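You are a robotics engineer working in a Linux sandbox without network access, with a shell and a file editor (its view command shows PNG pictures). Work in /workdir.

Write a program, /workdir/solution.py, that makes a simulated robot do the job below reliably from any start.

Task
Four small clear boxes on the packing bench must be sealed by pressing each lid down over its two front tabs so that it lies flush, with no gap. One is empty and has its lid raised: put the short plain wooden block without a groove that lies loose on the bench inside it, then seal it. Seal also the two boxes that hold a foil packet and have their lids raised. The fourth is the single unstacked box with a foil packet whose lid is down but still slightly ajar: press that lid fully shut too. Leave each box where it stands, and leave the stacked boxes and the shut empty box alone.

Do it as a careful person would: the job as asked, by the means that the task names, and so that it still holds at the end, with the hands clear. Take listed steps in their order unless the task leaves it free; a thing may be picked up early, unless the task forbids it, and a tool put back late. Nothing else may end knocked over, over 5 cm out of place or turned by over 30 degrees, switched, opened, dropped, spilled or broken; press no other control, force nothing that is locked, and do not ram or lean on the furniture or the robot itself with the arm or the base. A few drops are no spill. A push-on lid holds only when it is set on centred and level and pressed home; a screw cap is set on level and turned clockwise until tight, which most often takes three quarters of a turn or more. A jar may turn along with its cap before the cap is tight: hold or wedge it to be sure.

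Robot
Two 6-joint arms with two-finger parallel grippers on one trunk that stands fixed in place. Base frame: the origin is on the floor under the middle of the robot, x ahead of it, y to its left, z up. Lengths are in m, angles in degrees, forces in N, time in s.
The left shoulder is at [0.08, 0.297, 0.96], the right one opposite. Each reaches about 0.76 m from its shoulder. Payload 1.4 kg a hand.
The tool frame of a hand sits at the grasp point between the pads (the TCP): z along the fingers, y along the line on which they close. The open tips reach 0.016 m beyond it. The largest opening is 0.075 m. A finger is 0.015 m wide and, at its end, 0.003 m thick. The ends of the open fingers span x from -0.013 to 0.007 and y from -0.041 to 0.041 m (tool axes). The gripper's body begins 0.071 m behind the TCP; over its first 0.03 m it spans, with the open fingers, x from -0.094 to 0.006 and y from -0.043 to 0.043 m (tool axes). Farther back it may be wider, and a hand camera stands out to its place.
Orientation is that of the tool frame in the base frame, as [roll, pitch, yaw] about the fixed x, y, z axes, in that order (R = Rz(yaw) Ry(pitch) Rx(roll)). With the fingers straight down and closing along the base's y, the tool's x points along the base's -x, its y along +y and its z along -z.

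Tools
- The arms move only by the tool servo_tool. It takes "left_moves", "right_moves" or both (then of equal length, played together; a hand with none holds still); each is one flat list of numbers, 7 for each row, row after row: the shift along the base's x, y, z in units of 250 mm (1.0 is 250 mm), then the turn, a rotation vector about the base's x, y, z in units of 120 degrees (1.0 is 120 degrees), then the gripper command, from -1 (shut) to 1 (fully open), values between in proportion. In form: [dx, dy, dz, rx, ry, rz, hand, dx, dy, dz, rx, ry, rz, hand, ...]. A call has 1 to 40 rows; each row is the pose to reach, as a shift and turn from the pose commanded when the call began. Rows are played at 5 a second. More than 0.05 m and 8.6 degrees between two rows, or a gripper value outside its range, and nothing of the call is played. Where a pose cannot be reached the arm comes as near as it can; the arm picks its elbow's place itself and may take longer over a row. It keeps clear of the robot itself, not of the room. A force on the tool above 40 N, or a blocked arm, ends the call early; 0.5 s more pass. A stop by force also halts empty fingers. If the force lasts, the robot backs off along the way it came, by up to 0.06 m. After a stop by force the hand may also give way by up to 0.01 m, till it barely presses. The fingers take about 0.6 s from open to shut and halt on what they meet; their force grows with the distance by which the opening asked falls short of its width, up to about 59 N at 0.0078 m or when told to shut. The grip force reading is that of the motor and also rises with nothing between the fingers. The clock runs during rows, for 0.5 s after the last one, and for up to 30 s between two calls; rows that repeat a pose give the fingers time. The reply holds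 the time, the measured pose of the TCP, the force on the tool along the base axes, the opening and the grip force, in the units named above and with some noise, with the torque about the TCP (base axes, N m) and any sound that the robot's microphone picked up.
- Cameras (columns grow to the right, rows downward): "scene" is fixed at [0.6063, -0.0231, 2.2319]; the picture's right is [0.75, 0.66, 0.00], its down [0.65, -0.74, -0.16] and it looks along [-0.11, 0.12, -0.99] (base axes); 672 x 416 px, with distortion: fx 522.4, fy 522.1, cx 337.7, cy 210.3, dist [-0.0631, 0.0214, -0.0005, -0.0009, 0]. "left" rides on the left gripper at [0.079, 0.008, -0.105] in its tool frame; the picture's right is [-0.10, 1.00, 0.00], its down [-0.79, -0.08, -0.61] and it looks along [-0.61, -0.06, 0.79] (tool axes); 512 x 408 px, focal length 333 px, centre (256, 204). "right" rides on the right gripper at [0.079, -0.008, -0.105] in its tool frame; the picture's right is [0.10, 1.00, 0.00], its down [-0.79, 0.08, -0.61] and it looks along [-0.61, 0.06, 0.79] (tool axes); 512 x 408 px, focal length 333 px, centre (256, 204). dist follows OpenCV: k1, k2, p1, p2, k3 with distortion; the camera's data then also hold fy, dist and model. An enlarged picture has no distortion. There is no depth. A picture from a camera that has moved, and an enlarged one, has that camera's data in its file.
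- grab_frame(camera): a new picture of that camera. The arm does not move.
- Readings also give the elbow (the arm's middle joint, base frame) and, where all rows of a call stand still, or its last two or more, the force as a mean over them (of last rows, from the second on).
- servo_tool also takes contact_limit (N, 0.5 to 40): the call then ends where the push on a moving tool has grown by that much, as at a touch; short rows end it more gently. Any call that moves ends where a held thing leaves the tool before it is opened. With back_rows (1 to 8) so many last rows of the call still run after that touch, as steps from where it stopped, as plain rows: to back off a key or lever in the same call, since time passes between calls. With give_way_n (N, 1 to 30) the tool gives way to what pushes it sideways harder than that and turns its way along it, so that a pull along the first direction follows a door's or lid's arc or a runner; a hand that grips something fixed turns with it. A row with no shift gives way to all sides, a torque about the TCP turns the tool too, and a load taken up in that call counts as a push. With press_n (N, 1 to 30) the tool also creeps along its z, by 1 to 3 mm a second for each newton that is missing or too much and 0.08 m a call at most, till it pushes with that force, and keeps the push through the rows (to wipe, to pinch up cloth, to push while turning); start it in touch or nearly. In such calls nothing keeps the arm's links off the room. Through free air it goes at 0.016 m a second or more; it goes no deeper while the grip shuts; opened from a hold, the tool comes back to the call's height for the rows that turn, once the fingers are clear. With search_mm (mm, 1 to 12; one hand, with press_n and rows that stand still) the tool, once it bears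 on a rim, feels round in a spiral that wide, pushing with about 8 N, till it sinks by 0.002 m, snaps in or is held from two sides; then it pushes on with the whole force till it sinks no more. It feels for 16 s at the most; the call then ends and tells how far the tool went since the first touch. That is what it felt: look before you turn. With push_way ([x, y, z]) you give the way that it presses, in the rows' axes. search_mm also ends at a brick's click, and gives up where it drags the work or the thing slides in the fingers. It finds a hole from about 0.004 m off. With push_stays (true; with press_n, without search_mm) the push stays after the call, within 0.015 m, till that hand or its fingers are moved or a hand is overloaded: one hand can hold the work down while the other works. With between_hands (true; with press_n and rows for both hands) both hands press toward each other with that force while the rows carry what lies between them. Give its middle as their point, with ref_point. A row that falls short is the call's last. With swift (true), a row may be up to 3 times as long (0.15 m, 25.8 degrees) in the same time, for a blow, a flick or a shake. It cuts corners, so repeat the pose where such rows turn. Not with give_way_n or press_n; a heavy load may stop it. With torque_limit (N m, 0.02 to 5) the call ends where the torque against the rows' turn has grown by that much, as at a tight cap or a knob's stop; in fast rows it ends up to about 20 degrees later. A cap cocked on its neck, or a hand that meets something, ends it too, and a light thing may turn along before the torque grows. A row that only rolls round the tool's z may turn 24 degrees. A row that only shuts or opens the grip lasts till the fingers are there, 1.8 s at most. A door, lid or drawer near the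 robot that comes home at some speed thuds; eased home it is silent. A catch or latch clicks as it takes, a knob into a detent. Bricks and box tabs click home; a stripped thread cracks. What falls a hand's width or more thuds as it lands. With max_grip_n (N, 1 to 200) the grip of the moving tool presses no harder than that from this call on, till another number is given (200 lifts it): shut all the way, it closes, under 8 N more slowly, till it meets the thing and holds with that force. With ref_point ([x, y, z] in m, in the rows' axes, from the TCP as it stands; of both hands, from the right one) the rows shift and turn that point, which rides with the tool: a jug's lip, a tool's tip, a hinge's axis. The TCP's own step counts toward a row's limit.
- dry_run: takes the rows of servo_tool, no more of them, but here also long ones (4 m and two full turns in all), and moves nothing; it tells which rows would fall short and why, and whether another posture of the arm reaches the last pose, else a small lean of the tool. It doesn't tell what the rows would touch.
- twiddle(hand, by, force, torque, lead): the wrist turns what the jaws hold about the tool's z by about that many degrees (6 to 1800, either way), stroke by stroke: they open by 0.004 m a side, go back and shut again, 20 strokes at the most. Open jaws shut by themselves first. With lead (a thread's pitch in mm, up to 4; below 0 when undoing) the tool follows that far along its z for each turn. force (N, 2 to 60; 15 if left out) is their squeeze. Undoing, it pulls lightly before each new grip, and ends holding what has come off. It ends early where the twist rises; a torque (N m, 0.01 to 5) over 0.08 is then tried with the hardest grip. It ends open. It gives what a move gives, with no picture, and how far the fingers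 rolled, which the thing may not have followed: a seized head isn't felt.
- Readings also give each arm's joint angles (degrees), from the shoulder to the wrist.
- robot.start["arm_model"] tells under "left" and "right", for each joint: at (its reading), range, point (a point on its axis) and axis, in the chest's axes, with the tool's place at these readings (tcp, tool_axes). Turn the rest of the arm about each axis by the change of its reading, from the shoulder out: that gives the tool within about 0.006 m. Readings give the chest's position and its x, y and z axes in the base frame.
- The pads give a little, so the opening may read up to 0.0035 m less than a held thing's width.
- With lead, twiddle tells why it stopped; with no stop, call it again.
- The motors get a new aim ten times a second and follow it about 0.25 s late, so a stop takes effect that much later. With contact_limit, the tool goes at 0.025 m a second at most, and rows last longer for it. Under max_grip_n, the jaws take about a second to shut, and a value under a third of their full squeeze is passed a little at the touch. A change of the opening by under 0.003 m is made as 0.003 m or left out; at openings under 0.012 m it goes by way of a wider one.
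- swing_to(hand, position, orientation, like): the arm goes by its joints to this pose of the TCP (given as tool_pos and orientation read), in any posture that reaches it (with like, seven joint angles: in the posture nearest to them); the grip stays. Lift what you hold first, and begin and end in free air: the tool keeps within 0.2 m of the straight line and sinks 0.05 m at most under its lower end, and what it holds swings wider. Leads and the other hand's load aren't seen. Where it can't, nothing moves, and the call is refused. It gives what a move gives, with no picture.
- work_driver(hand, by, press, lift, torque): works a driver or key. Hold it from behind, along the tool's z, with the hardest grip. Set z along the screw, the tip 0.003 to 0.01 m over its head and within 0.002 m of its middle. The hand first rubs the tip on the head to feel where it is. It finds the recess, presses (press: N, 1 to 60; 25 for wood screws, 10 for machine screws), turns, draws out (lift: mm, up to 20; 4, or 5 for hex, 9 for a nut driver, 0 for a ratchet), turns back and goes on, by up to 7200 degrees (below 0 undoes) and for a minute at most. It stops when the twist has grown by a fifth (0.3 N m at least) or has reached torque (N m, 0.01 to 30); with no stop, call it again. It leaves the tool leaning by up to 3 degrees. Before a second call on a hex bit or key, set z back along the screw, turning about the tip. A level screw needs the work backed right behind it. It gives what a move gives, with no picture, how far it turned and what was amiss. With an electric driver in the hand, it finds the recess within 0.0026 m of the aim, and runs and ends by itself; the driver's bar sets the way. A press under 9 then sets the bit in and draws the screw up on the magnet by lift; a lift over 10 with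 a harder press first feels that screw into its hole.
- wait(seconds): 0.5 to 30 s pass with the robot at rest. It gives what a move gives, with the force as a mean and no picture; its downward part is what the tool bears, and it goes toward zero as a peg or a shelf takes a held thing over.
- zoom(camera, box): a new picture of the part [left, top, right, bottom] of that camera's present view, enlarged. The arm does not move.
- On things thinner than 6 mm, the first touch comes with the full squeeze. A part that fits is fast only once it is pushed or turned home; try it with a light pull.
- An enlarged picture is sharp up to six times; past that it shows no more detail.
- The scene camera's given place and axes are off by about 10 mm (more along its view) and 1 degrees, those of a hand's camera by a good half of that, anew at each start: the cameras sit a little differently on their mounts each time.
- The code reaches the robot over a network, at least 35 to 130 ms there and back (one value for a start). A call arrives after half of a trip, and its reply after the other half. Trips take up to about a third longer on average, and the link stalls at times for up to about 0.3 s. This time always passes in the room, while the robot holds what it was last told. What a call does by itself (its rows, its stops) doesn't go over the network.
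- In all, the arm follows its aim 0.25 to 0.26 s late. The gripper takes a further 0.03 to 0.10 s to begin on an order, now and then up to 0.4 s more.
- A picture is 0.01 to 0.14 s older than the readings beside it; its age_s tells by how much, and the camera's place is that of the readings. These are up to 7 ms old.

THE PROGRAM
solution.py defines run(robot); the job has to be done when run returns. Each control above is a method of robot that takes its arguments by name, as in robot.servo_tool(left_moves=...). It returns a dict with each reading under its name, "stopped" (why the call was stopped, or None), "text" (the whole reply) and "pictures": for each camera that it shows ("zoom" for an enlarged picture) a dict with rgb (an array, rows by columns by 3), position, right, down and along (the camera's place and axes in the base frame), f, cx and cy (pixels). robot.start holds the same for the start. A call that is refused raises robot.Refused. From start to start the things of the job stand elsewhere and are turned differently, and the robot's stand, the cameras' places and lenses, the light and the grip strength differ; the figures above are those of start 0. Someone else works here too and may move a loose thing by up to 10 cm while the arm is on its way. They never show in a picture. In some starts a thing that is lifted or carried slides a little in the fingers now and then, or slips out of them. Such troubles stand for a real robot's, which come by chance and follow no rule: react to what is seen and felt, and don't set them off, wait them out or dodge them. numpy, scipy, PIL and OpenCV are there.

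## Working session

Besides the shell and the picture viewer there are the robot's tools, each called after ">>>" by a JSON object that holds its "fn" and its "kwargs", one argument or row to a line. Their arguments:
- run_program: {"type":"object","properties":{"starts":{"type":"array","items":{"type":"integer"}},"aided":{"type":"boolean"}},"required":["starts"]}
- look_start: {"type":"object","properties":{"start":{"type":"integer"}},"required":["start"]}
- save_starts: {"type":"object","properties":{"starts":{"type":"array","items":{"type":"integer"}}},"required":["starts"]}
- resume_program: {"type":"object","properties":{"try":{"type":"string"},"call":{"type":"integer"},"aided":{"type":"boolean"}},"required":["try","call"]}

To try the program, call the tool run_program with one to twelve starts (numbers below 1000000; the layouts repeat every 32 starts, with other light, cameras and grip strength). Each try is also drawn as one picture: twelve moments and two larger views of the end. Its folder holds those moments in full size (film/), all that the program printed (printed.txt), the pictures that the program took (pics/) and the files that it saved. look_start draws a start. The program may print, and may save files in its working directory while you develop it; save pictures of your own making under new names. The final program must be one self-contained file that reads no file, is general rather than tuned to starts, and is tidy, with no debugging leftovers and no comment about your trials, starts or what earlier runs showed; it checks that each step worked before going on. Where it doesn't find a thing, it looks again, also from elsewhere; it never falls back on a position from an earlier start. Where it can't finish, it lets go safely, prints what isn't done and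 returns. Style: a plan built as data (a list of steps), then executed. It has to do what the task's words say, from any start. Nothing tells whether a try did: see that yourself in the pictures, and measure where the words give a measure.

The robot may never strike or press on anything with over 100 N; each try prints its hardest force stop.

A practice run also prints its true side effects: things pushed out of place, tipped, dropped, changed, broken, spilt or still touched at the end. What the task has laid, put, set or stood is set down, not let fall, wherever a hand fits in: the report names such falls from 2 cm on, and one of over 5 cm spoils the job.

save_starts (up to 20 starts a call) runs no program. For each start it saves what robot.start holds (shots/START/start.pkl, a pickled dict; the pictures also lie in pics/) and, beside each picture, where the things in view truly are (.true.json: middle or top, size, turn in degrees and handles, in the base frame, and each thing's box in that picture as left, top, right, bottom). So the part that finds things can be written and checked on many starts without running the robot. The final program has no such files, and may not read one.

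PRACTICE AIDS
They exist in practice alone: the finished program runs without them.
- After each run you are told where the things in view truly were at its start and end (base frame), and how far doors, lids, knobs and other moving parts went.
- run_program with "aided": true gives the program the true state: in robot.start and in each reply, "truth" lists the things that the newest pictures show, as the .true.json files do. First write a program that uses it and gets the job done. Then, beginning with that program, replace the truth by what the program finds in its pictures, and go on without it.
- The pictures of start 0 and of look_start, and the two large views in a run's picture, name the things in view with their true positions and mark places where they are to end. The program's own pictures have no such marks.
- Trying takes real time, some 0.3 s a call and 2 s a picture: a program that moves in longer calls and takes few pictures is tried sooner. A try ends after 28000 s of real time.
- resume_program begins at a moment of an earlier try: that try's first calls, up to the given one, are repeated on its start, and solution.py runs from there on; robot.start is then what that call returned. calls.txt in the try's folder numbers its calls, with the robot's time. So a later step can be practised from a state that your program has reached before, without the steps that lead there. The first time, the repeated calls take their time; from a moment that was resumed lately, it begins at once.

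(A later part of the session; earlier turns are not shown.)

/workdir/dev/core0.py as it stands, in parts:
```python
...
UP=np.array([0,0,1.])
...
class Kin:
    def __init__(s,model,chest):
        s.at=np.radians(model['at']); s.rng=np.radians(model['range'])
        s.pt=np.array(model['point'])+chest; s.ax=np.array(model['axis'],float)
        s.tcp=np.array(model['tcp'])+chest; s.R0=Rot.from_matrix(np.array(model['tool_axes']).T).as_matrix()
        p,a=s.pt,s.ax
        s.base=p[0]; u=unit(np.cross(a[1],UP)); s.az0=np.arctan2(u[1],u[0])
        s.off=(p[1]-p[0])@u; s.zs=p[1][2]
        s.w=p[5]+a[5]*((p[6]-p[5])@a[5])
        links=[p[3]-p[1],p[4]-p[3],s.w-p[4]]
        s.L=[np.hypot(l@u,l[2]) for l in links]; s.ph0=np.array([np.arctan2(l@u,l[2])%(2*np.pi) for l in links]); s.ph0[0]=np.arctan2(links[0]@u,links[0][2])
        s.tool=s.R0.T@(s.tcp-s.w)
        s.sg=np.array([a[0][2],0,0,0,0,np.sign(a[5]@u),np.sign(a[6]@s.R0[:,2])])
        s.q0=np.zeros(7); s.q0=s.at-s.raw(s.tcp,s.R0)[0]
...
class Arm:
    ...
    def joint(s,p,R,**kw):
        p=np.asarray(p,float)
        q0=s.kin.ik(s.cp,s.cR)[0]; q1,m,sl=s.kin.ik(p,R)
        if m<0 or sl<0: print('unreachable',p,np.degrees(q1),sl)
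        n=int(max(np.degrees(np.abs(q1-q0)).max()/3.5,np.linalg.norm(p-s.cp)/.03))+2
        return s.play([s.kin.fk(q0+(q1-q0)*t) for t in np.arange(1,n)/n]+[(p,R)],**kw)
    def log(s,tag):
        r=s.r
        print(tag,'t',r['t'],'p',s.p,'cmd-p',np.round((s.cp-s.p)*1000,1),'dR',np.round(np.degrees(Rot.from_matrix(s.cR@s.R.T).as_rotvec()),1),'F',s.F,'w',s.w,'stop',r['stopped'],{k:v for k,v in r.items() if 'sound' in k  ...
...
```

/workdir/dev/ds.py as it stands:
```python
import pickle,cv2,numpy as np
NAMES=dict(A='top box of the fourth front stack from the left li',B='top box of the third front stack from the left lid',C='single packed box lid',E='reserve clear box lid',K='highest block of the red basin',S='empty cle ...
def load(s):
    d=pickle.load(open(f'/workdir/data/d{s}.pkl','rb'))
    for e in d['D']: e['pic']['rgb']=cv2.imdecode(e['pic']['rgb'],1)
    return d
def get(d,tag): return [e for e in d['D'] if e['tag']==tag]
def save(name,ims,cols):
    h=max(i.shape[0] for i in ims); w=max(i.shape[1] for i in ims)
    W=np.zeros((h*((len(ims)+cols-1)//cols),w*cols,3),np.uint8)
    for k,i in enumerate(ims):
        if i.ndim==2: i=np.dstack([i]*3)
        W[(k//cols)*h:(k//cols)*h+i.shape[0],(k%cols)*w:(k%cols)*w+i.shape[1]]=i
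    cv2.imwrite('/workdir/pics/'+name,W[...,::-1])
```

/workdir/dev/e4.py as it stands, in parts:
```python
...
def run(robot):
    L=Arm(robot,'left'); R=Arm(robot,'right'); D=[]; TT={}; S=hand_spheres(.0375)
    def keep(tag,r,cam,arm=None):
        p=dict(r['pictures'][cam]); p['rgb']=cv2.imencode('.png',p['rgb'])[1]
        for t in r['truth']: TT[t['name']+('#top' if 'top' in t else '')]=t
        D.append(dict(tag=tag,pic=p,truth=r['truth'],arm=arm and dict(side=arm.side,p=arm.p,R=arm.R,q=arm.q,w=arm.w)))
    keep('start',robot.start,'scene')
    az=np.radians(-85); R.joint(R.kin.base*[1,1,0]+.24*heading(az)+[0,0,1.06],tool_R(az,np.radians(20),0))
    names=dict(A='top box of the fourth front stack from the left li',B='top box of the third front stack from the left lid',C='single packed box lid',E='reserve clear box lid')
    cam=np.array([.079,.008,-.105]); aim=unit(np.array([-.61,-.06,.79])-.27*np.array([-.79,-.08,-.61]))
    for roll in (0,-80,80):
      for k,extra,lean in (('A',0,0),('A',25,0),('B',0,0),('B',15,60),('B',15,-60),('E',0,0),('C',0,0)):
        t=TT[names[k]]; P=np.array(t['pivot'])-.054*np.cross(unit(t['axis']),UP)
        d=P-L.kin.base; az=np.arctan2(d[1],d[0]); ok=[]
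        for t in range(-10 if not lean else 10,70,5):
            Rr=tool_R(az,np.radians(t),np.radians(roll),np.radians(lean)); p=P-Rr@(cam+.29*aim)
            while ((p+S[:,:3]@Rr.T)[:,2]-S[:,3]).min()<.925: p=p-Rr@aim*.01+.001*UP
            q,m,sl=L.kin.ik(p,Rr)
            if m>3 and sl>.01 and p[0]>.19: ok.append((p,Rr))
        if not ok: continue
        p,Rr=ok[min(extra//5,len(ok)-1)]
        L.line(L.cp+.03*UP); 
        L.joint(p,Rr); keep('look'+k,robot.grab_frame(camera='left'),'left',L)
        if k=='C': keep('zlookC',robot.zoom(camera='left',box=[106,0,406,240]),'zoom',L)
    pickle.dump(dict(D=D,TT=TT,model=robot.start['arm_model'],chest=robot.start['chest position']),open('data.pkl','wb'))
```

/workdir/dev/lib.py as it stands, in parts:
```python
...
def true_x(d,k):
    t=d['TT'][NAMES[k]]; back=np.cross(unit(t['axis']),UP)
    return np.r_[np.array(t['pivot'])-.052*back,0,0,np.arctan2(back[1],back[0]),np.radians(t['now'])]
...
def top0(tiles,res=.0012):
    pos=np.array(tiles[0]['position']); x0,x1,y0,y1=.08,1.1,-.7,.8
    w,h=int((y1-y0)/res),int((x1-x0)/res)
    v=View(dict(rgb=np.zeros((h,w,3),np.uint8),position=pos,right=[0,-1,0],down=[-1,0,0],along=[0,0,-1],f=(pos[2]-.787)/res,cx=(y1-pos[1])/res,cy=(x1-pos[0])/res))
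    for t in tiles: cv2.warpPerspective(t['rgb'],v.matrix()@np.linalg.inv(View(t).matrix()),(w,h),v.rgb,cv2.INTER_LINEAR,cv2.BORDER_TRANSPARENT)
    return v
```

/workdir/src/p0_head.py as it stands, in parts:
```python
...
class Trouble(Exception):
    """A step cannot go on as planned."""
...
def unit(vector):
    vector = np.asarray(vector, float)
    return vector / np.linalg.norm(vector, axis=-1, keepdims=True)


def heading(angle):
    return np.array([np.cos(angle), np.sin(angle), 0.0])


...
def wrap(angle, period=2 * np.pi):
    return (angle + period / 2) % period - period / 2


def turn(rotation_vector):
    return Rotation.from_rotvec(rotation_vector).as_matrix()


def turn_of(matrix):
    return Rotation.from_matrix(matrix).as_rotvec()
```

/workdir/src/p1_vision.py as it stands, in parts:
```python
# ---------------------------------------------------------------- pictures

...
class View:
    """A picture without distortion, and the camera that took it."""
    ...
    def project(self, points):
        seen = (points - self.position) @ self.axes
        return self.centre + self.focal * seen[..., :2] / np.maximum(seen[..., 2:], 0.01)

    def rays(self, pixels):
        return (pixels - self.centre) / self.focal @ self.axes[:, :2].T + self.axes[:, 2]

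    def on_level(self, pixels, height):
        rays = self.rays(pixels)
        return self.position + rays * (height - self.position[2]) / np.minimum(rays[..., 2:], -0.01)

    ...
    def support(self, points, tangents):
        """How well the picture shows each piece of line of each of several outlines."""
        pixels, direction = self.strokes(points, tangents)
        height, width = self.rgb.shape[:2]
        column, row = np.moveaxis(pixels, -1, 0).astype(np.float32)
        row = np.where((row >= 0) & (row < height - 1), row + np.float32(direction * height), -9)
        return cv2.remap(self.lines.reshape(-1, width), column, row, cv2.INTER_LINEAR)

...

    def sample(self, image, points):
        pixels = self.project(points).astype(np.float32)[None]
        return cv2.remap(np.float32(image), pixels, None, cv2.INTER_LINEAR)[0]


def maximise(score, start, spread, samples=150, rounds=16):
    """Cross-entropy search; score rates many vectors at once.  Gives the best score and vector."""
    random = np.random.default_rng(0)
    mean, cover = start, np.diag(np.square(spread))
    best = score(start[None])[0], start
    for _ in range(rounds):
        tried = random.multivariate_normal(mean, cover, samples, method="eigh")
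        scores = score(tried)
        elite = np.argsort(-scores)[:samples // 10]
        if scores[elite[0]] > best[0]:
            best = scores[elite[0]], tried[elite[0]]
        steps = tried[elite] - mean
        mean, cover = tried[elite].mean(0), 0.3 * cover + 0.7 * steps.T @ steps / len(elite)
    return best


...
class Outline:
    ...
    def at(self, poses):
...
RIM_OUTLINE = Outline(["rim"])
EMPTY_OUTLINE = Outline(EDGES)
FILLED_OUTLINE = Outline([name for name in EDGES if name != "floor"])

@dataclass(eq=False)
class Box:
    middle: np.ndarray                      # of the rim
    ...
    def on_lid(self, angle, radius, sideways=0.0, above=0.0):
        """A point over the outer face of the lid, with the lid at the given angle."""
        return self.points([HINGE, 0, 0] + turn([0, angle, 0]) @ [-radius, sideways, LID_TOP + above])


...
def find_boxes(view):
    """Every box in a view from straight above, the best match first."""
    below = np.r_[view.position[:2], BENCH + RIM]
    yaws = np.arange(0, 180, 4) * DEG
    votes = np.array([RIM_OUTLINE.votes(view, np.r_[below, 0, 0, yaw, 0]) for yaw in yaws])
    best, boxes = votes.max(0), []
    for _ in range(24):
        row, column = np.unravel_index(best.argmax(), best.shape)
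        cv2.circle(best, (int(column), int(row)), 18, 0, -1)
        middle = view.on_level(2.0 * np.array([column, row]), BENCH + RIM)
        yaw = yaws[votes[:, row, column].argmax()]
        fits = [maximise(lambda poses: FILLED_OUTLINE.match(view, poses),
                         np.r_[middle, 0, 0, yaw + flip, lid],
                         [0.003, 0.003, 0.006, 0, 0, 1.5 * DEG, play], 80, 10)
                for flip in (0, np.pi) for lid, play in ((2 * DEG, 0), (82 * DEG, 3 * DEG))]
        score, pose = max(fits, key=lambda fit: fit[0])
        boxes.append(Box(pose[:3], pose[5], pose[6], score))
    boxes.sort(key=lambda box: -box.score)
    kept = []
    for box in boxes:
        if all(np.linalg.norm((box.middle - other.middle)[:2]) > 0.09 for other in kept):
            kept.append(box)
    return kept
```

View /workdir/pics/m0.png

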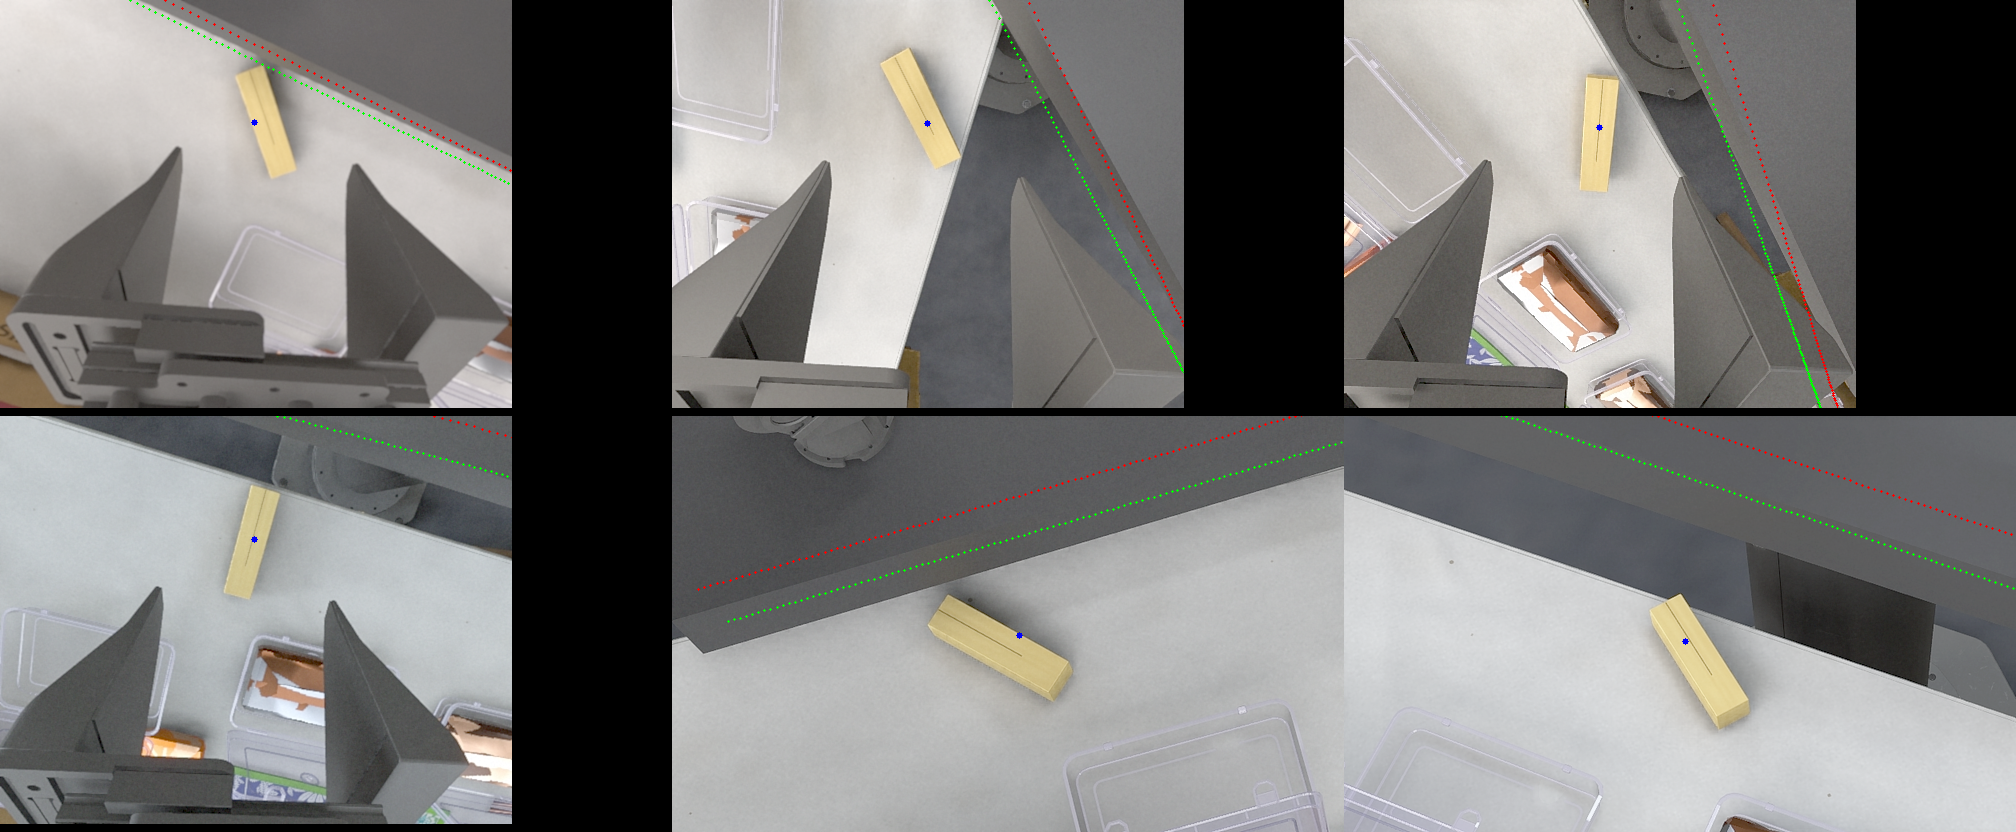

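```bash
cd /workdir/src && python3 - <<'E'
s=open('p1_vision.py').read()
i=s.index('@dataclass(eq=False)\nclass Box')
open('p1_vision.py','w').write(s[:i])
E
cat > p2_things.py <<'E'
@dataclass(eq=False)
class Box:
    middle: np.ndarray                      # of the rim
    yaw: float                              # bearing from the middle to the hinge
    lid: float                              # 0 when shut
    score: float = 0.0
    foil: bool = True
    sealed: bool = False

    @property
    def axes(self):
        return turn(UP * self.yaw)

    @property
    def raised(self):
        return self.lid > 15 * DEG

    def points(self, local):
        return self.middle + np.asarray(local) @ self.axes.T

    def on_lid(self, angle, radius, sideways=0.0, above=0.0):
        """A point over the outer face of the lid, with the lid at the given angle."""
        return self.points([HINGE, 0, 0] + turn([0, angle, 0]) @ [-radius, sideways, LID_TOP + above])

    def body(self):
        """The box without its lid as a list of solids (middle, axes, half sizes)."""
        return [(self.points([0, 0, -RIM / 2]), self.axes, [HINGE, HALF_WIDTH, RIM / 2])]

    def walls(self):
        sizes = [([HINGE - 0.003, 0, 0], [0.003, HALF_WIDTH]), ([0, HALF_WIDTH - 0.003, 0], [HINGE, 0.003])]
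        return [(self.points(sign * np.array(place) - UP * RIM / 2), self.axes, [*half, RIM / 2])
                for place, half in sizes for sign in (-1, 1)]

    def cover(self):
        """The lid and the loops on its front edge as solids."""
        axes = self.axes @ turn([0, self.lid, 0])
        return [(self.on_lid(self.lid, HINGE, 0, -0.005), axes, [HINGE, HALF_WIDTH, 0.005]),
                (self.on_lid(self.lid, 2 * HINGE, 0, -0.016), axes, [0.002, 0.052, 0.008])]


def grid(half_x, half_y, height, step=0.004):
    xs, ys = (np.linspace(-half, half, int(2 * half / step) + 1) for half in (half_x, half_y))
    return np.array(list(product(xs, ys, [height])))


def find_boxes(view):
    """Every box in a view from straight above, the best match first."""
    below = np.r_[view.position[:2], BENCH + RIM]
    yaws = np.arange(0, 180, 4) * DEG
    votes = np.array([RIM_OUTLINE.votes(view, np.r_[below, 0, 0, yaw, 0]) for yaw in yaws])
    plastic = np.where(view.tint < 0.29, np.minimum(view.tint, 0.12), 0)

    def score(poses):
        points, tangents = FILLED_OUTLINE.at(poses)
        return (view.support(points, tangents) + 3 * view.sample(plastic, points)).mean(1)

    best, boxes = votes.max(0), []
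    for _ in range(30):
        row, column = np.unravel_index(best.argmax(), best.shape)
        cv2.circle(best, (int(column), int(row)), 18, 0, -1)
        middle = view.on_level(2.0 * np.array([column, row]), BENCH + RIM)
        yaw = yaws[votes[:, row, column].argmax()]
        fits = [maximise(score, np.r_[middle, 0, 0, yaw + flip, lid],
                         [0.003, 0.003, 0.006, 0, 0, 1.5 * DEG, play], 80, 10)
                for flip in (0, np.pi) for lid, play in ((2 * DEG, 0), (82 * DEG, 3 * DEG))]
        match, pose = max(fits, key=lambda fit: fit[0])
        boxes.append(Box(pose[:3], pose[5], pose[6], match))
    kept = []
    for box in sorted(boxes, key=lambda box: -box.score):
        if all(np.linalg.norm((box.middle - other.middle)[:2]) > 0.09 for other in kept):
            inside = view.sample(view.colour, box.points(grid(0.03, 0.055, -0.006)))
            box.foil = np.mean(inside[:, 0] - inside[:, 1] > 0.1) > 0.2
            kept.append(box)
    return kept


def crowding(view, box):
    """The share of a box's near surroundings that is taken up by other clear boxes."""
    around = grid(0.09, 0.115, 0)
    around = around[(abs(around[:, 0]) > 0.066) | (abs(around[:, 1]) > 0.09)]
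    return np.mean(view.sample(view.tint, box.points(around)) > 0.04)


def fit_box(view, box, lids, doubt):
    """The match and the pose of a box in a hand camera's view.

    lids are the lid angles to try; doubt is how far each part of the pose may be off.
    """
    outline = FILLED_OUTLINE if box.foil else EMPTY_OUTLINE
    expected = np.r_[box.middle, 0, 0, box.yaw, 0]

    def oddness(poses):
        return 0.002 * np.square((poses - expected)[..., 2:5] / doubt[2:5]).sum(-1)

    seeds = []
    for lid, draw in product(lids, np.random.default_rng(0).normal(size=(30, 6))):
        pose = expected + np.r_[draw * doubt, lid]
        votes = outline.votes(view, pose)
        rows, columns = np.indices(votes.shape)
        column, row = view.project(box.middle) / 2
        votes *= np.hypot(columns - column, rows - row) < 40
        row, column = np.unravel_index(votes.argmax(), votes.shape)
        depth = (pose[:3] - view.position) @ view.axes[:, 2]
        pose[:3] = view.position + depth * view.rays(2.0 * np.array([column, row]))
        seeds.append((votes.max() - oddness(pose), lid, pose))
    seeds.sort(key=lambda seed: -seed[0])
    fits = [maximise(lambda poses: outline.match(view, poses) - oddness(poses), pose,
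                     [0.003, 0.003, 0.004, *doubt[3:5] * 0.7, 1.2 * DEG, 1.5 * DEG], 150, 20)
            for lid in lids for _, _, pose in [seed for seed in seeds if seed[1] == lid][:5]]
    return max(fits, key=lambda fit: fit[0])


# ---------------------------------------------------------------- the block

CORNERS = np.array(list(product((-0.5, 0.5), repeat=3))) * BLOCK
COMPASS = np.array([heading(angle)[:2] for angle in np.arange(0, 360, 10) * DEG])


@dataclass
class Block:
    middle: np.ndarray
    axes: np.ndarray
    misfit: float = 0.0                     # mean distance between its outline and the one seen

    @property
    def corners(self):
        return self.middle + CORNERS @ self.axes.T


def wood_patches(view):
    """The outlines of the patches that have the colour of fresh wood."""
    red, green, blue = np.moveaxis(view.colour, -1, 0)
    wood = (green - blue > 0.24) & (red > green) & (red - green < 0.5 * (green - blue)) & (green > -1.1)
    wood = cv2.morphologyEx(np.uint8(wood), cv2.MORPH_CLOSE, np.ones((3, 3)))
    wood = cv2.morphologyEx(wood, cv2.MORPH_OPEN, np.ones((5, 5)))
    contours = cv2.findContours(wood, cv2.RETR_EXTERNAL, cv2.CHAIN_APPROX_SIMPLE)[0]
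    return [np.float32(contour[:, 0]) for contour in contours if cv2.contourArea(contour) > 500]


def fit_block(view, patch, middle, axes, shifts, turns):
    """Match the block's silhouette to a patch; shifts and turns are its freedom along its own axes."""
    extents = (patch @ COMPASS.T).max(0) + 0.5
    scale = (middle - view.position) @ view.axes[:, 2] / view.focal

    def misfit(changes):
        corners = (CORNERS @ turn(changes[:, 3:]).swapaxes(1, 2) + changes[:, None, :3]) @ axes.T + middle
        return scale * abs((view.project(corners) @ COMPASS.T).max(1) - extents).mean(1)

    freedom = np.r_[shifts, turns]
    change = maximise(lambda changes: -misfit(changes) - 1e-4 * np.square(changes / freedom).sum(1),
                      np.zeros(6), freedom / 2, 200, 25)[1]
    return Block(middle + axes @ change[:3], axes @ turn(change[3:]), misfit(change[None])[0])


def find_blocks(view):
    """Whatever looks like the whole block, or a good part of it, lying flat on the bench."""
    blocks = []
    for patch in wood_patches(view):
        flat = np.float32(view.on_level(patch, BENCH + BLOCK[2] / 2)[:, :2])
        centre, (length, width), angle = cv2.minAreaRect(flat)
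        solid = cv2.contourArea(flat) > 0.6 * length * width
        if solid and 0.04 < max(length, width) < 0.13 and 0.015 < min(length, width) < 0.06:
            axes = turn(UP * (angle + 90 * (width > length)) * DEG)
            blocks.append(fit_block(view, patch, np.r_[centre, BENCH + BLOCK[2] / 2], axes,
                                    [0.02, 0.02, 0.005], [1e-6, 1e-6, 15 * DEG]))
    return blocks


def lies_in(block, box):
    corners = (block.corners - box.middle) @ box.axes
    return bool(np.all(abs(corners[:, :2]) < [HINGE - 0.002, HALF_WIDTH - 0.002]) and corners[:, 2].mean() < -0.004)


E
cat > p3_arm.py <<'E'
# ---------------------------------------------------------------- the arms

OPEN, SHUT = 0.075, 0.0                     # openings of the fingers
TIP = np.array([0.0, 0.0, 0.016])           # the fingertips in tool axes
SAFE_HEIGHT = BENCH + 0.175                 # above this a hand clears all that stands on the bench
JOINTS = [0, 1, 3, 4, 5, 6]                 # the joints that move, of the seven that are read
STIFFNESS = np.array([80.0, 80, 80, 10, 10, 10])                    # N m per radian
FRICTION = np.array([0, 0.7, 0.5, 0, 0, 0]) * DEG                   # lag before a joint bears a load
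DECK = (np.array([0.06, 0, 0.85]), np.eye(3), [0.11, 0.43, 0.04])   # the plate that carries the arms


def hand_balls(opening):
    """Balls (x, y, z, radius in tool axes) that fill the fingers, the gripper's body and its camera."""
    balls = []
    for z, radius in ((0.014, 0.002), (0.002, 0.003), (-0.011, 0.004), (-0.024, 0.006),
                      (-0.04, 0.009), (-0.06, 0.012)):
        for x, side in product(np.linspace(0.006 - radius, 0.8 * z - 0.018 + radius, 3), (-1, 1)):
            balls.append((x, side * (opening / 2 + radius), z, radius))
    balls += [(x, y, -0.086, 0.017) for x in (-0.079, -0.044, -0.009) for y in (-0.035, 0, 0.035)]
    balls += [(-0.044, 0, -0.125, 0.04), (-0.044, 0, -0.175, 0.055),
              (0.03, 0, -0.125, 0.012), (0.085, 0, -0.115, 0.025)]
    return np.array(balls)


def clearance(position, axes, opening, solids):
    """The least distance between the hand and the solids, for one pose or many."""
    balls = hand_balls(opening)
    centres = position[..., None, :] + balls[:, :3] @ axes.swapaxes(-1, -2)
    least = np.inf
    for middle, solid_axes, half in solids:
        beyond = abs((centres - middle) @ solid_axes) - half
        distance = np.linalg.norm(np.maximum(beyond, 0), axis=-1) + np.minimum(beyond.max(-1), 0)
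        least = np.minimum(least, (distance - balls[:, 3]).min(-1))
    return least


def lowest(position, axes, opening=OPEN):
    """The height of the hand's lowest point."""
    balls = hand_balls(opening)
    return position[..., 2] + (axes[..., 2, :] @ balls[:, :3].T - balls[:, 3]).min(-1)


def overhead(position, axes):
    """The same pose, raised as far as needed to clear everything on the bench."""
    return position + UP * max(0, SAFE_HEIGHT - lowest(position, axes)), axes


class Linkage:
    """Kinematics of an arm: a turntable, three parallel joints, a side bend and a roll."""

    def __init__(self, model, chest):
        self.home = np.radians(model["at"])[JOINTS]
        self.limits = np.radians(model["range"])[JOINTS]
        self.points = np.array(model["point"])[JOINTS] + chest
        self.ways = unit(np.array(model["axis"])[JOINTS])
        self.tcp = np.array(model["tcp"]) + chest
        self.tool = turn(turn_of(np.transpose(model["tool_axes"])))
        self.base, shoulder, elbow, wrist, bend, roll = self.points
        outward = unit(np.cross(self.ways[1], UP))
        knuckle = bend + self.ways[4] * ((roll - bend) @ self.ways[4])
        self.shoulder = np.array([(shoulder - self.base) @ outward, shoulder[2]])
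        self.lengths = [np.hypot(link @ outward, link[2])
                        for link in np.diff([shoulder, elbow, wrist, knuckle], axis=0)]
        self.hand = self.tool.T @ (self.tcp - knuckle)
        self.signs = np.sign([self.ways[0, 2], 1, 1, 1, self.ways[4] @ outward, self.ways[5] @ self.tool[:, 2]])
        self.zeros = np.zeros(6)
        self.zeros = self.home - self.inverse(self.tcp, self.tool)
        self.limits[2, 0] = self.zeros[2] + 8 * DEG         # the elbow is never quite stretched

    def forward(self, joints):
        position, axes = self.tcp, self.tool
        for point, rotation in zip(self.points[::-1], turn(self.ways * (joints - self.home)[:, None])[::-1]):
            position, axes = point + rotation @ (position - point), rotation @ axes
        return position, axes

    def inverse(self, position, axes):
        """The joint angles for one pose or many; the elbow is straight where it is out of reach."""
        upper, fore, last = self.lengths
        knuckle = position - axes @ self.hand
        dx, dy = np.moveaxis(knuckle - self.base, -1, 0)[:2]
        swing = np.arctan2(dy, dx)
        local = turn(-swing[..., None] * UP) @ axes
        pitch = np.arctan2(local[..., 0, 2], local[..., 2, 2]) % (2 * np.pi)
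        side = np.arcsin(np.clip(local[..., 1, 2], -1, 1))
        roll = np.arctan2(local[..., 1, 0], local[..., 1, 1])
        out = np.hypot(dx, dy) - self.shoulder[0] - last * np.sin(pitch)
        rise = knuckle[..., 2] - self.shoulder[1] - last * np.cos(pitch)
        elbow = np.arccos(np.clip((out ** 2 + rise ** 2 - upper ** 2 - fore ** 2) / (2 * upper * fore), -1, 1))
        lift = np.arctan2(out, rise) - np.arctan2(fore * np.sin(elbow), upper + fore * np.cos(elbow))
        return self.zeros + self.signs * np.stack([swing, lift, elbow, pitch - lift - elbow, side, roll], -1)

    def jacobian(self, joints, point):
        """How a point that rides with the tool shifts (three rows) and turns (three rows) with each joint."""
        position, axes = self.forward(joints)
        columns = []
        for nudge in 1e-4 * np.eye(6):
            moved, turned = self.forward(joints + nudge)
            rotation = turned @ axes.T
            columns.append(np.r_[moved + rotation @ (point - position) - point, turn_of(rotation)] / 1e-4)
        return np.transpose(columns)


class HandCamera:
    """A hand's camera; where it really sits on its mount is read off the open fingers."""

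    # A finger's edge as the camera sees it, in tool axes: up the outside and down the pad.
    FINGER = np.array([[6.5, 53.5, -34], [6.5, 44.6, -11.4], [6.5, 40.3, 14.5], [6.5, 39.0, 16],
                       [5.6, 37.5, 16], [-4.3, 37.5, 16], [-24, 37.5, -8.5]]) / 1000

    def __init__(self, picture, position, axes):
        self.mount = View(picture)
        self.mount.position = axes.T @ (self.mount.position - position)
        self.mount.axes = axes.T @ self.mount.axes
        self.shift = np.zeros(3)
        self.brightness = 0

    def calibrate(self, rgb):
        self.brightness = self.brightness + np.log(np.float32(rgb).mean(2) + 40)
        brightness = cv2.GaussianBlur(self.brightness, (0, 0), 1.0)
        edge = np.concatenate([np.linspace(a, b, 2 + int(np.linalg.norm(b - a) / 0.002), endpoint=False)
                               for a, b in zip(self.FINGER, self.FINGER[1:])])

        def contrast(shifts):
            total = 0
            for side in (-1, 1):
                pixels = self.mount.project(edge * [1, side, 1] - shifts[:, None])
                outward = unit(np.gradient(pixels, axis=1))[..., ::-1] * [-side, side]
                outside, inside = (cv2.remap(brightness, np.float32(pixels + gap * outward), None, cv2.INTER_LINEAR)
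                                   for gap in (2, -2))
                total = total + (outside - inside).mean(1)
            return total

        self.shift = maximise(contrast, self.shift, [0.005] * 3, 600, 10)[1]


class Arm:
    """One arm.  Its poses are true ones: what it has learnt of its joints' errors is allowed for."""

    def __init__(self, robot, side):
        self.robot, self.side = robot, side
        self.linkage = Linkage(robot.start["arm_model"][side], robot.start["chest position"])
        self.clicks = 0
        self.read(robot.start)
        self.ordered, self.ordered_pose, self.opening = self.joints, self.reading, OPEN
        self.camera = HandCamera(robot.start["pictures"][side], *self.reading)
        self.errors = np.zeros(9)           # of the six joints' zeros and of the arm's place
        spread = np.r_[np.array([1.2, 0.7, 2, 2, 2, 2]) * DEG, 0.015, 0.015, 0.005]
        true_at_home = np.eye(9)
        true_at_home[6:, :6] = -self.linkage.jacobian(self.joints, self.reading[0])[:3]
        self.doubt = true_at_home @ np.diag(spread ** 2) @ true_at_home.T
        self.parked = False

    def read(self, reply):
        angles = reply[f"{self.side}_orientation"]
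        self.reading = (np.array(reply[f"{self.side}_tool_pos"]),
                        Rotation.from_euler("xyz", angles, degrees=True).as_matrix())
        self.joints = np.radians(reply[f"{self.side}_joint angles"])[JOINTS]
        self.width = reply[f"{self.side}_width"]
        self.clicks += "click" in str(reply.get("heard"))

    def pose(self, joints=None):
        position, axes = self.linkage.forward((self.joints if joints is None else joints) + self.errors[:6])
        return position + self.errors[6:], axes

    def solve(self, position, axes):
        return self.linkage.inverse(position - self.errors[6:], axes) - self.errors[:6]

    def margin(self, position, axes):
        """How far the joints stay from their limits; negative where a pose is out of reach."""
        joints, (low, high) = self.solve(position, axes), self.linkage.limits.T
        truly_bent = joints[..., 2] + self.errors[2] - low[2]
        return np.minimum(np.minimum(joints - low, high - joints).min(-1), truly_bent)

    def leverage(self, point):
        """How a point that rides with the tool moves with each of the arm's errors."""
        return np.c_[self.linkage.jacobian(self.joints + self.errors[:6], point - self.errors[6:]), np.eye(6, 3)]

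    def uncertainty(self, point, noise):
        """How far off the place and turn of a thing may seem when seen from the present pose."""
        leverage = self.leverage(point)
        return np.sqrt(np.diag(leverage @ self.doubt @ leverage.T) + noise ** 2)

    def learn(self, point, discrepancy, noise):
        """Kalman update from a thing that seems to lie off by discrepancy; gives the part now explained."""
        leverage = self.leverage(point)
        gain = self.doubt @ leverage.T @ np.linalg.inv(leverage @ self.doubt @ leverage.T + np.diag(noise ** 2))
        self.errors = self.errors - gain @ discrepancy
        self.doubt = self.doubt - gain @ leverage @ self.doubt
        return leverage @ gain @ discrepancy

    def look(self):
        reply = self.robot.grab_frame(camera=self.side)
        self.read(reply)
        view = View(reply["pictures"][self.side])
        if self.width > OPEN - 0.001:
            self.camera.calibrate(view.rgb)
        position, axes = self.pose()
        view.position = position + axes @ (self.camera.mount.position + self.camera.shift)
        view.axes = axes @ self.camera.mount.axes
        return view

    def follow(self, waypoints, speed=0.2, opening=None, pause=0):
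        """Go through the given joint angles; raises Trouble where the robot stops the move."""
        self.opening = self.opening if opening is None else opening
        self.parked = False
        path = []
        for start, end in zip([self.ordered, *waypoints], waypoints):
            poses = [self.linkage.forward(joints) for joints in np.linspace(start, end, 5)]
            rows = 4 * max(max(np.linalg.norm(b[0] - a[0]) * 5 / speed, np.linalg.norm(turn_of(b[1] @ a[1].T)) / (7.5 * DEG))
                           for a, b in zip(poses, poses[1:]))
            path += list(np.linspace(start, end, int(rows) + 2)[1:])
        path += path[-1:] * pause
        for first in range(0, len(path), 40):
            moves = []
            for joints in path[first:first + 40]:
                position, axes = self.linkage.forward(joints)
                moves += [*(position - self.ordered_pose[0]) / 0.25,
                          *turn_of(axes @ self.ordered_pose[1].T) / (120 * DEG), 2 * self.opening / OPEN - 1]
            reply = self.robot.servo_tool(**{f"{self.side}_moves": [float(value) for value in moves]})
            self.read(reply)
            if reply["stopped"]:
                self.ordered, self.ordered_pose = self.joints, self.reading
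                raise Trouble(f"the {self.side} arm was stopped ({reply['stopped']})")
            self.ordered, self.ordered_pose = joints, (position, axes)

    def straight(self, start, end):
        """Poses along a straight line; the hand turns the way that suits its joints."""
        first, last = self.solve(*start), self.solve(*end)
        count = 1 + int(max(np.linalg.norm(end[0] - start[0]) / 0.018, abs(last - first).max() / (5 * DEG)))
        return [(start[0] + share * (end[0] - start[0]), self.pose(first + share * (last - first))[1])
                for share in np.arange(1, count + 1) / count]

    def glide(self, *poses, speed=0.1, opening=None):
        """Go in straight lines through the given poses."""
        corners = [self.pose(self.ordered), *poses]
        self.follow([self.solve(*pose) for start, end in zip(corners, poses)
                     for pose in self.straight(start, end)], speed, opening)

    def edge_to(self, position, axes):
        """A short move that makes up for the lag of the joints, as it was at the end of the last one."""
        lag = np.clip(self.ordered - self.joints, -2.5 * DEG, 2.5 * DEG)
        self.follow([self.solve(position, axes) + lag], 0.05, pause=1)

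    def grip(self, opening):
        self.follow([self.ordered], opening=opening, pause=3)

    def rise(self):
        pose = self.pose(self.ordered)
        if lowest(*pose) < SAFE_HEIGHT - 0.01:
            self.glide(overhead(*pose), speed=0.2)

    def travel(self, position, axes, opening):
        """Go up, then across by the joints, to the safe height over a pose."""
        self.rise()
        first, last = self.ordered, self.solve(*overhead(position, axes))
        shares = np.linspace(0, 1, 2 + int(abs(last - first).max() / (12 * DEG)))[1:]
        self.follow([self.solve(*overhead(*self.pose(first + share * (last - first)))) for share in shares],
                    opening=opening, pause=2)

    def park(self):
        """Fold the arm away to its own side, out of the overhead camera's view of the bench."""
        if not self.parked:
            swing = turn(UP * np.sign(self.linkage.base[1]) * 85 * DEG)
            self.travel(self.linkage.base + swing @ [0.24, 0, 0.14], swing @ turn([0, 160 * DEG, 0]), OPEN)
            self.parked = True


E
python3 - <<'E'
s=open('/workdir/src/p1_vision.py').read()
a=s.index('    def sample'); b=s.index('def maximise')
s=s[:a]+'''    def sample(self, image, points):
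        pixels = np.float32(self.project(points))
        values = cv2.remap(np.float32(image), pixels.reshape(-1, *pixels.shape[-2:]), None, cv2.INTER_LINEAR)
        return values.reshape(points.shape[:-1] + image.shape[2:])


'''+s[b:]
open('/workdir/src/p1_vision.py','w').write(s)
E
cd /workdir/dev && cat > t_sur.py <<'E'
import sys,time; sys.path.insert(0,'/workdir/dev')
from lib import *
for s in (0,3,9,15,21,22):
    d=load(s); v=top0([e['pic'] for e in get(d,'tile')]); t=time.time(); B=find_boxes(v); print(s,time.time()-t,[(b.middle,round(b.misfit*1000,1)) for b in find_blocks(v)],d['TT'][NAMES['K']]['centre'])
    for b in B[:8]:
        n=[k for k in 'ABCES' if NAMES[k] in d['TT'] and np.linalg.norm((true_x(d,k)[:3]-b.middle)[:2])<.04]
        print('  ',''.join(n).ljust(1),b.middle,'yaw %.0f lid %.0f sc %.2f foil %d around %.2f'%(wrap(b.yaw)/DEG,b.lid/DEG,b.score,b.foil,crowding(v,b)),*[(np.round((b.middle-true_x(d,k)[:3])*1000),float(round(wrap(b.yaw-true_x(d,k)[5])/DEG,1))) for k in n])
E
python3 t_sur.py
```

```text
0 6.240286111831665 [(array([ 0.508, -0.129,  0.77 ]), np.float64(0.7)), (array([ 1.09 , -0.018,  0.768]), np.float64(18.5))] [0.498, -0.137, 0.771]
   C [0.766 0.468 0.789] yaw 44 lid 2 sc 0.54 foil 1 around 0.00 (array([17., 17., -1.]), -0.5)
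   S [0.419 0.453 0.789] yaw 138 lid 2 sc 0.51 foil 0 around 0.01 (array([13., 15.,  2.]), 179.3)
     [0.957 0.572 0.785] yaw 48 lid 68 sc 0.49 foil 1 around 0.61
     [0.827 0.696 0.804] yaw 47 lid 2 sc 0.49 foil 1 around 0.76
   E [ 0.687 -0.021  0.793] yaw 48 lid 85 sc 0.47 foil 0 around 0.00 (array([11.,  8.,  6.]), -1.0)
   A [0.348 0.263 0.796] yaw 50 lid 82 sc 0.45 foil 1 around 0.01 (array([13., 13.,  9.]), 0.2)
     [0.642 0.269 0.775] yaw 134 lid 80 sc 0.44 foil 0 around 0.00
     [1.034 0.67  0.803] yaw -132 lid 2 sc 0.43 foil 0 around 0.48
3 6.266672849655151 [(array([0.258, 0.002, 0.766]), np.float64(1.8))] [0.25, -0.011, 0.771]
   S [0.594 0.421 0.762] yaw -91 lid 2 sc 0.70 foil 0 around 0.01 (array([ -3.,  13., -25.]), 0.2)
   C [0.833 0.167 0.766] yaw -5 lid 2 sc 0.65 foil 1 around 0.00 (array([  3.,  12., -24.]), 0.3)
   B [0.389 0.13  0.769] yaw 0 lid 80 sc 0.62 foil 1 around 0.01 (array([  1.,  10., -18.]), 0.2)
   A [0.409 0.35  0.774] yaw 1 lid 79 sc 0.61 foil 1 around 0.00 (array([ -0.,  10., -13.]), 0.5)
   E [ 0.412 -0.097  0.767] yaw -1 lid 84 sc 0.57 foil 0 around 0.05 (array([  4.,  10., -20.]), 0.5)
     [0.607 0.142 0.784] yaw -94 lid 79 sc 0.50 foil 0 around 0.00
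     [0.364 0.698 0.796] yaw 9 lid 2 sc 0.39 foil 0 around 0.24
     [0.517 0.353 0.762] yaw -180 lid 77 sc 0.37 foil 0 around 0.35
9 6.013067007064819 [(array([ 0.25 , -0.071,  0.771]), np.float64(0.5)), (array([1.082, 0.608, 0.771]), np.float64(3.3))] [0.247, -0.077, 0.771]
     [ 0.855 -0.038  0.787] yaw -143 lid 2 sc 0.55 foil 0 around 0.01
   C [ 0.802 -0.383  0.802] yaw -57 lid 2 sc 0.50 foil 1 around 0.00 (array([11.,  3., 12.]), -0.0)
   B [ 0.501 -0.059  0.811] yaw -52 lid 79 sc 0.49 foil 1 around 0.00 (array([13.,  2., 24.]), -0.0)
   A [0.684 0.061 0.812] yaw -52 lid 79 sc 0.46 foil 1 around 0.00 (array([11.,  1., 25.]), -0.2)
     [ 0.635 -0.222  0.791] yaw -146 lid 80 sc 0.43 foil 0 around 0.00
   E [ 0.341 -0.217  0.792] yaw -52 lid 86 sc 0.42 foil 0 around 0.03 (array([7., 4., 5.]), -0.1)
     [ 0.807 -0.495  0.786] yaw -51 lid 71 sc 0.35 foil 0 around 0.17
     [0.91  0.331 0.816] yaw 138 lid 2 sc 0.33 foil 0 around 0.17
15 6.030658721923828 [(array([ 0.5  , -0.121,  0.767]), np.float64(1.2))] [0.506, -0.126, 0.771]
   S [0.454 0.417 0.787] yaw 132 lid 2 sc 0.63 foil 0 around 0.01 (array([-7.,  6., -0.]), -179.5)
   C [0.799 0.395 0.782] yaw 37 lid 2 sc 0.55 foil 1 around 0.00 (array([-4., 11., -8.]), -0.2)
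   E [ 0.669 -0.078  0.787] yaw 43 lid 85 sc 0.44 foil 0 around 0.01 (array([-5.,  7., -0.]), 0.0)
   A [0.369 0.245 0.789] yaw -137 lid 84 sc 0.43 foil 1 around 0.01 (array([ 1., 12.,  2.]), -179.8)
     [0.995 0.461 0.762] yaw -138 lid 2 sc 0.43 foil 1 around 0.18
   B [0.502 0.07  0.783] yaw -137 lid 83 sc 0.43 foil 1 around 0.00 (array([-0., 13., -4.]), -179.8)
     [0.887 0.613 0.762] yaw -140 lid 2 sc 0.43 foil 1 around 0.38
     [0.655 0.213 0.764] yaw 128 lid 83 sc 0.42 foil 0 around 0.00
21 6.404791593551636 [(array([0.209, 0.416, 0.765]), np.float64(19.7)), (array([ 0.252, -0.267,  0.769]), np.float64(0.3))] [0.249, -0.275, 0.771]
   S [0.594 0.12  0.779] yaw -92 lid 2 sc 0.70 foil 0 around 0.01 (array([ 6.,  9., -8.]), 0.1)
   A [0.408 0.052 0.79 ] yaw -1 lid 80 sc 0.68 foil 1 around 0.02 (array([8., 7., 3.]), -0.3)
   E [ 0.412 -0.387  0.789] yaw -1 lid 85 sc 0.65 foil 0 around 0.02 (array([5., 8., 2.]), -0.3)
   C [ 0.828 -0.136  0.781] yaw -6 lid 2 sc 0.61 foil 1 around 0.00 (array([ 7.,  6., -9.]), -0.3)
   B [ 0.384 -0.168  0.788] yaw -1 lid 81 sc 0.60 foil 1 around 0.00 (array([6., 7., 1.]), -0.3)
     [ 0.602 -0.171  0.754] yaw 82 lid 87 sc 0.54 foil 0 around 0.00
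     [0.37  0.405 0.823] yaw -171 lid 2 sc 0.35 foil 0 around 0.46
     [0.354 0.589 0.787] yaw 172 lid 2 sc 0.34 foil 0 around 0.33
22 5.740667819976807 [(array([ 0.213, -0.264,  0.771]), np.float64(0.6)), (array([0.883, 0.741, 0.774]), np.float64(4.3))] [0.209, -0.25, 0.771]
   S [0.557 0.337 0.799] yaw 87 lid 2 sc 0.69 foil 0 around 0.01 (array([11., -9., 12.]), -179.7)
   A [0.369 0.272 0.808] yaw -2 lid 80 sc 0.65 foil 1 around 0.01 (array([ 13., -12.,  21.]), -0.1)
   B [0.342 0.052 0.809] yaw -2 lid 81 sc 0.62 foil 1 around 0.00 (array([ 13., -12.,  22.]), 0.0)
     [1.009 0.34  0.79 ] yaw 176 lid 97 sc 0.56 foil 1 around 0.25
   C [0.785 0.078 0.805] yaw -7 lid 2 sc 0.52 foil 1 around 0.00 (array([ 12., -10.,  15.]), 0.1)
   E [ 0.366 -0.168  0.809] yaw -2 lid 84 sc 0.51 foil 0 around 0.00 (array([ 14., -12.,  22.]), 0.2)
     [1.021 0.521 0.773] yaw -3 lid 2 sc 0.48 foil 1 around 0.17
     [0.559 0.046 0.783] yaw 82 lid 81 sc 0.41 foil 0 around 0.00
```

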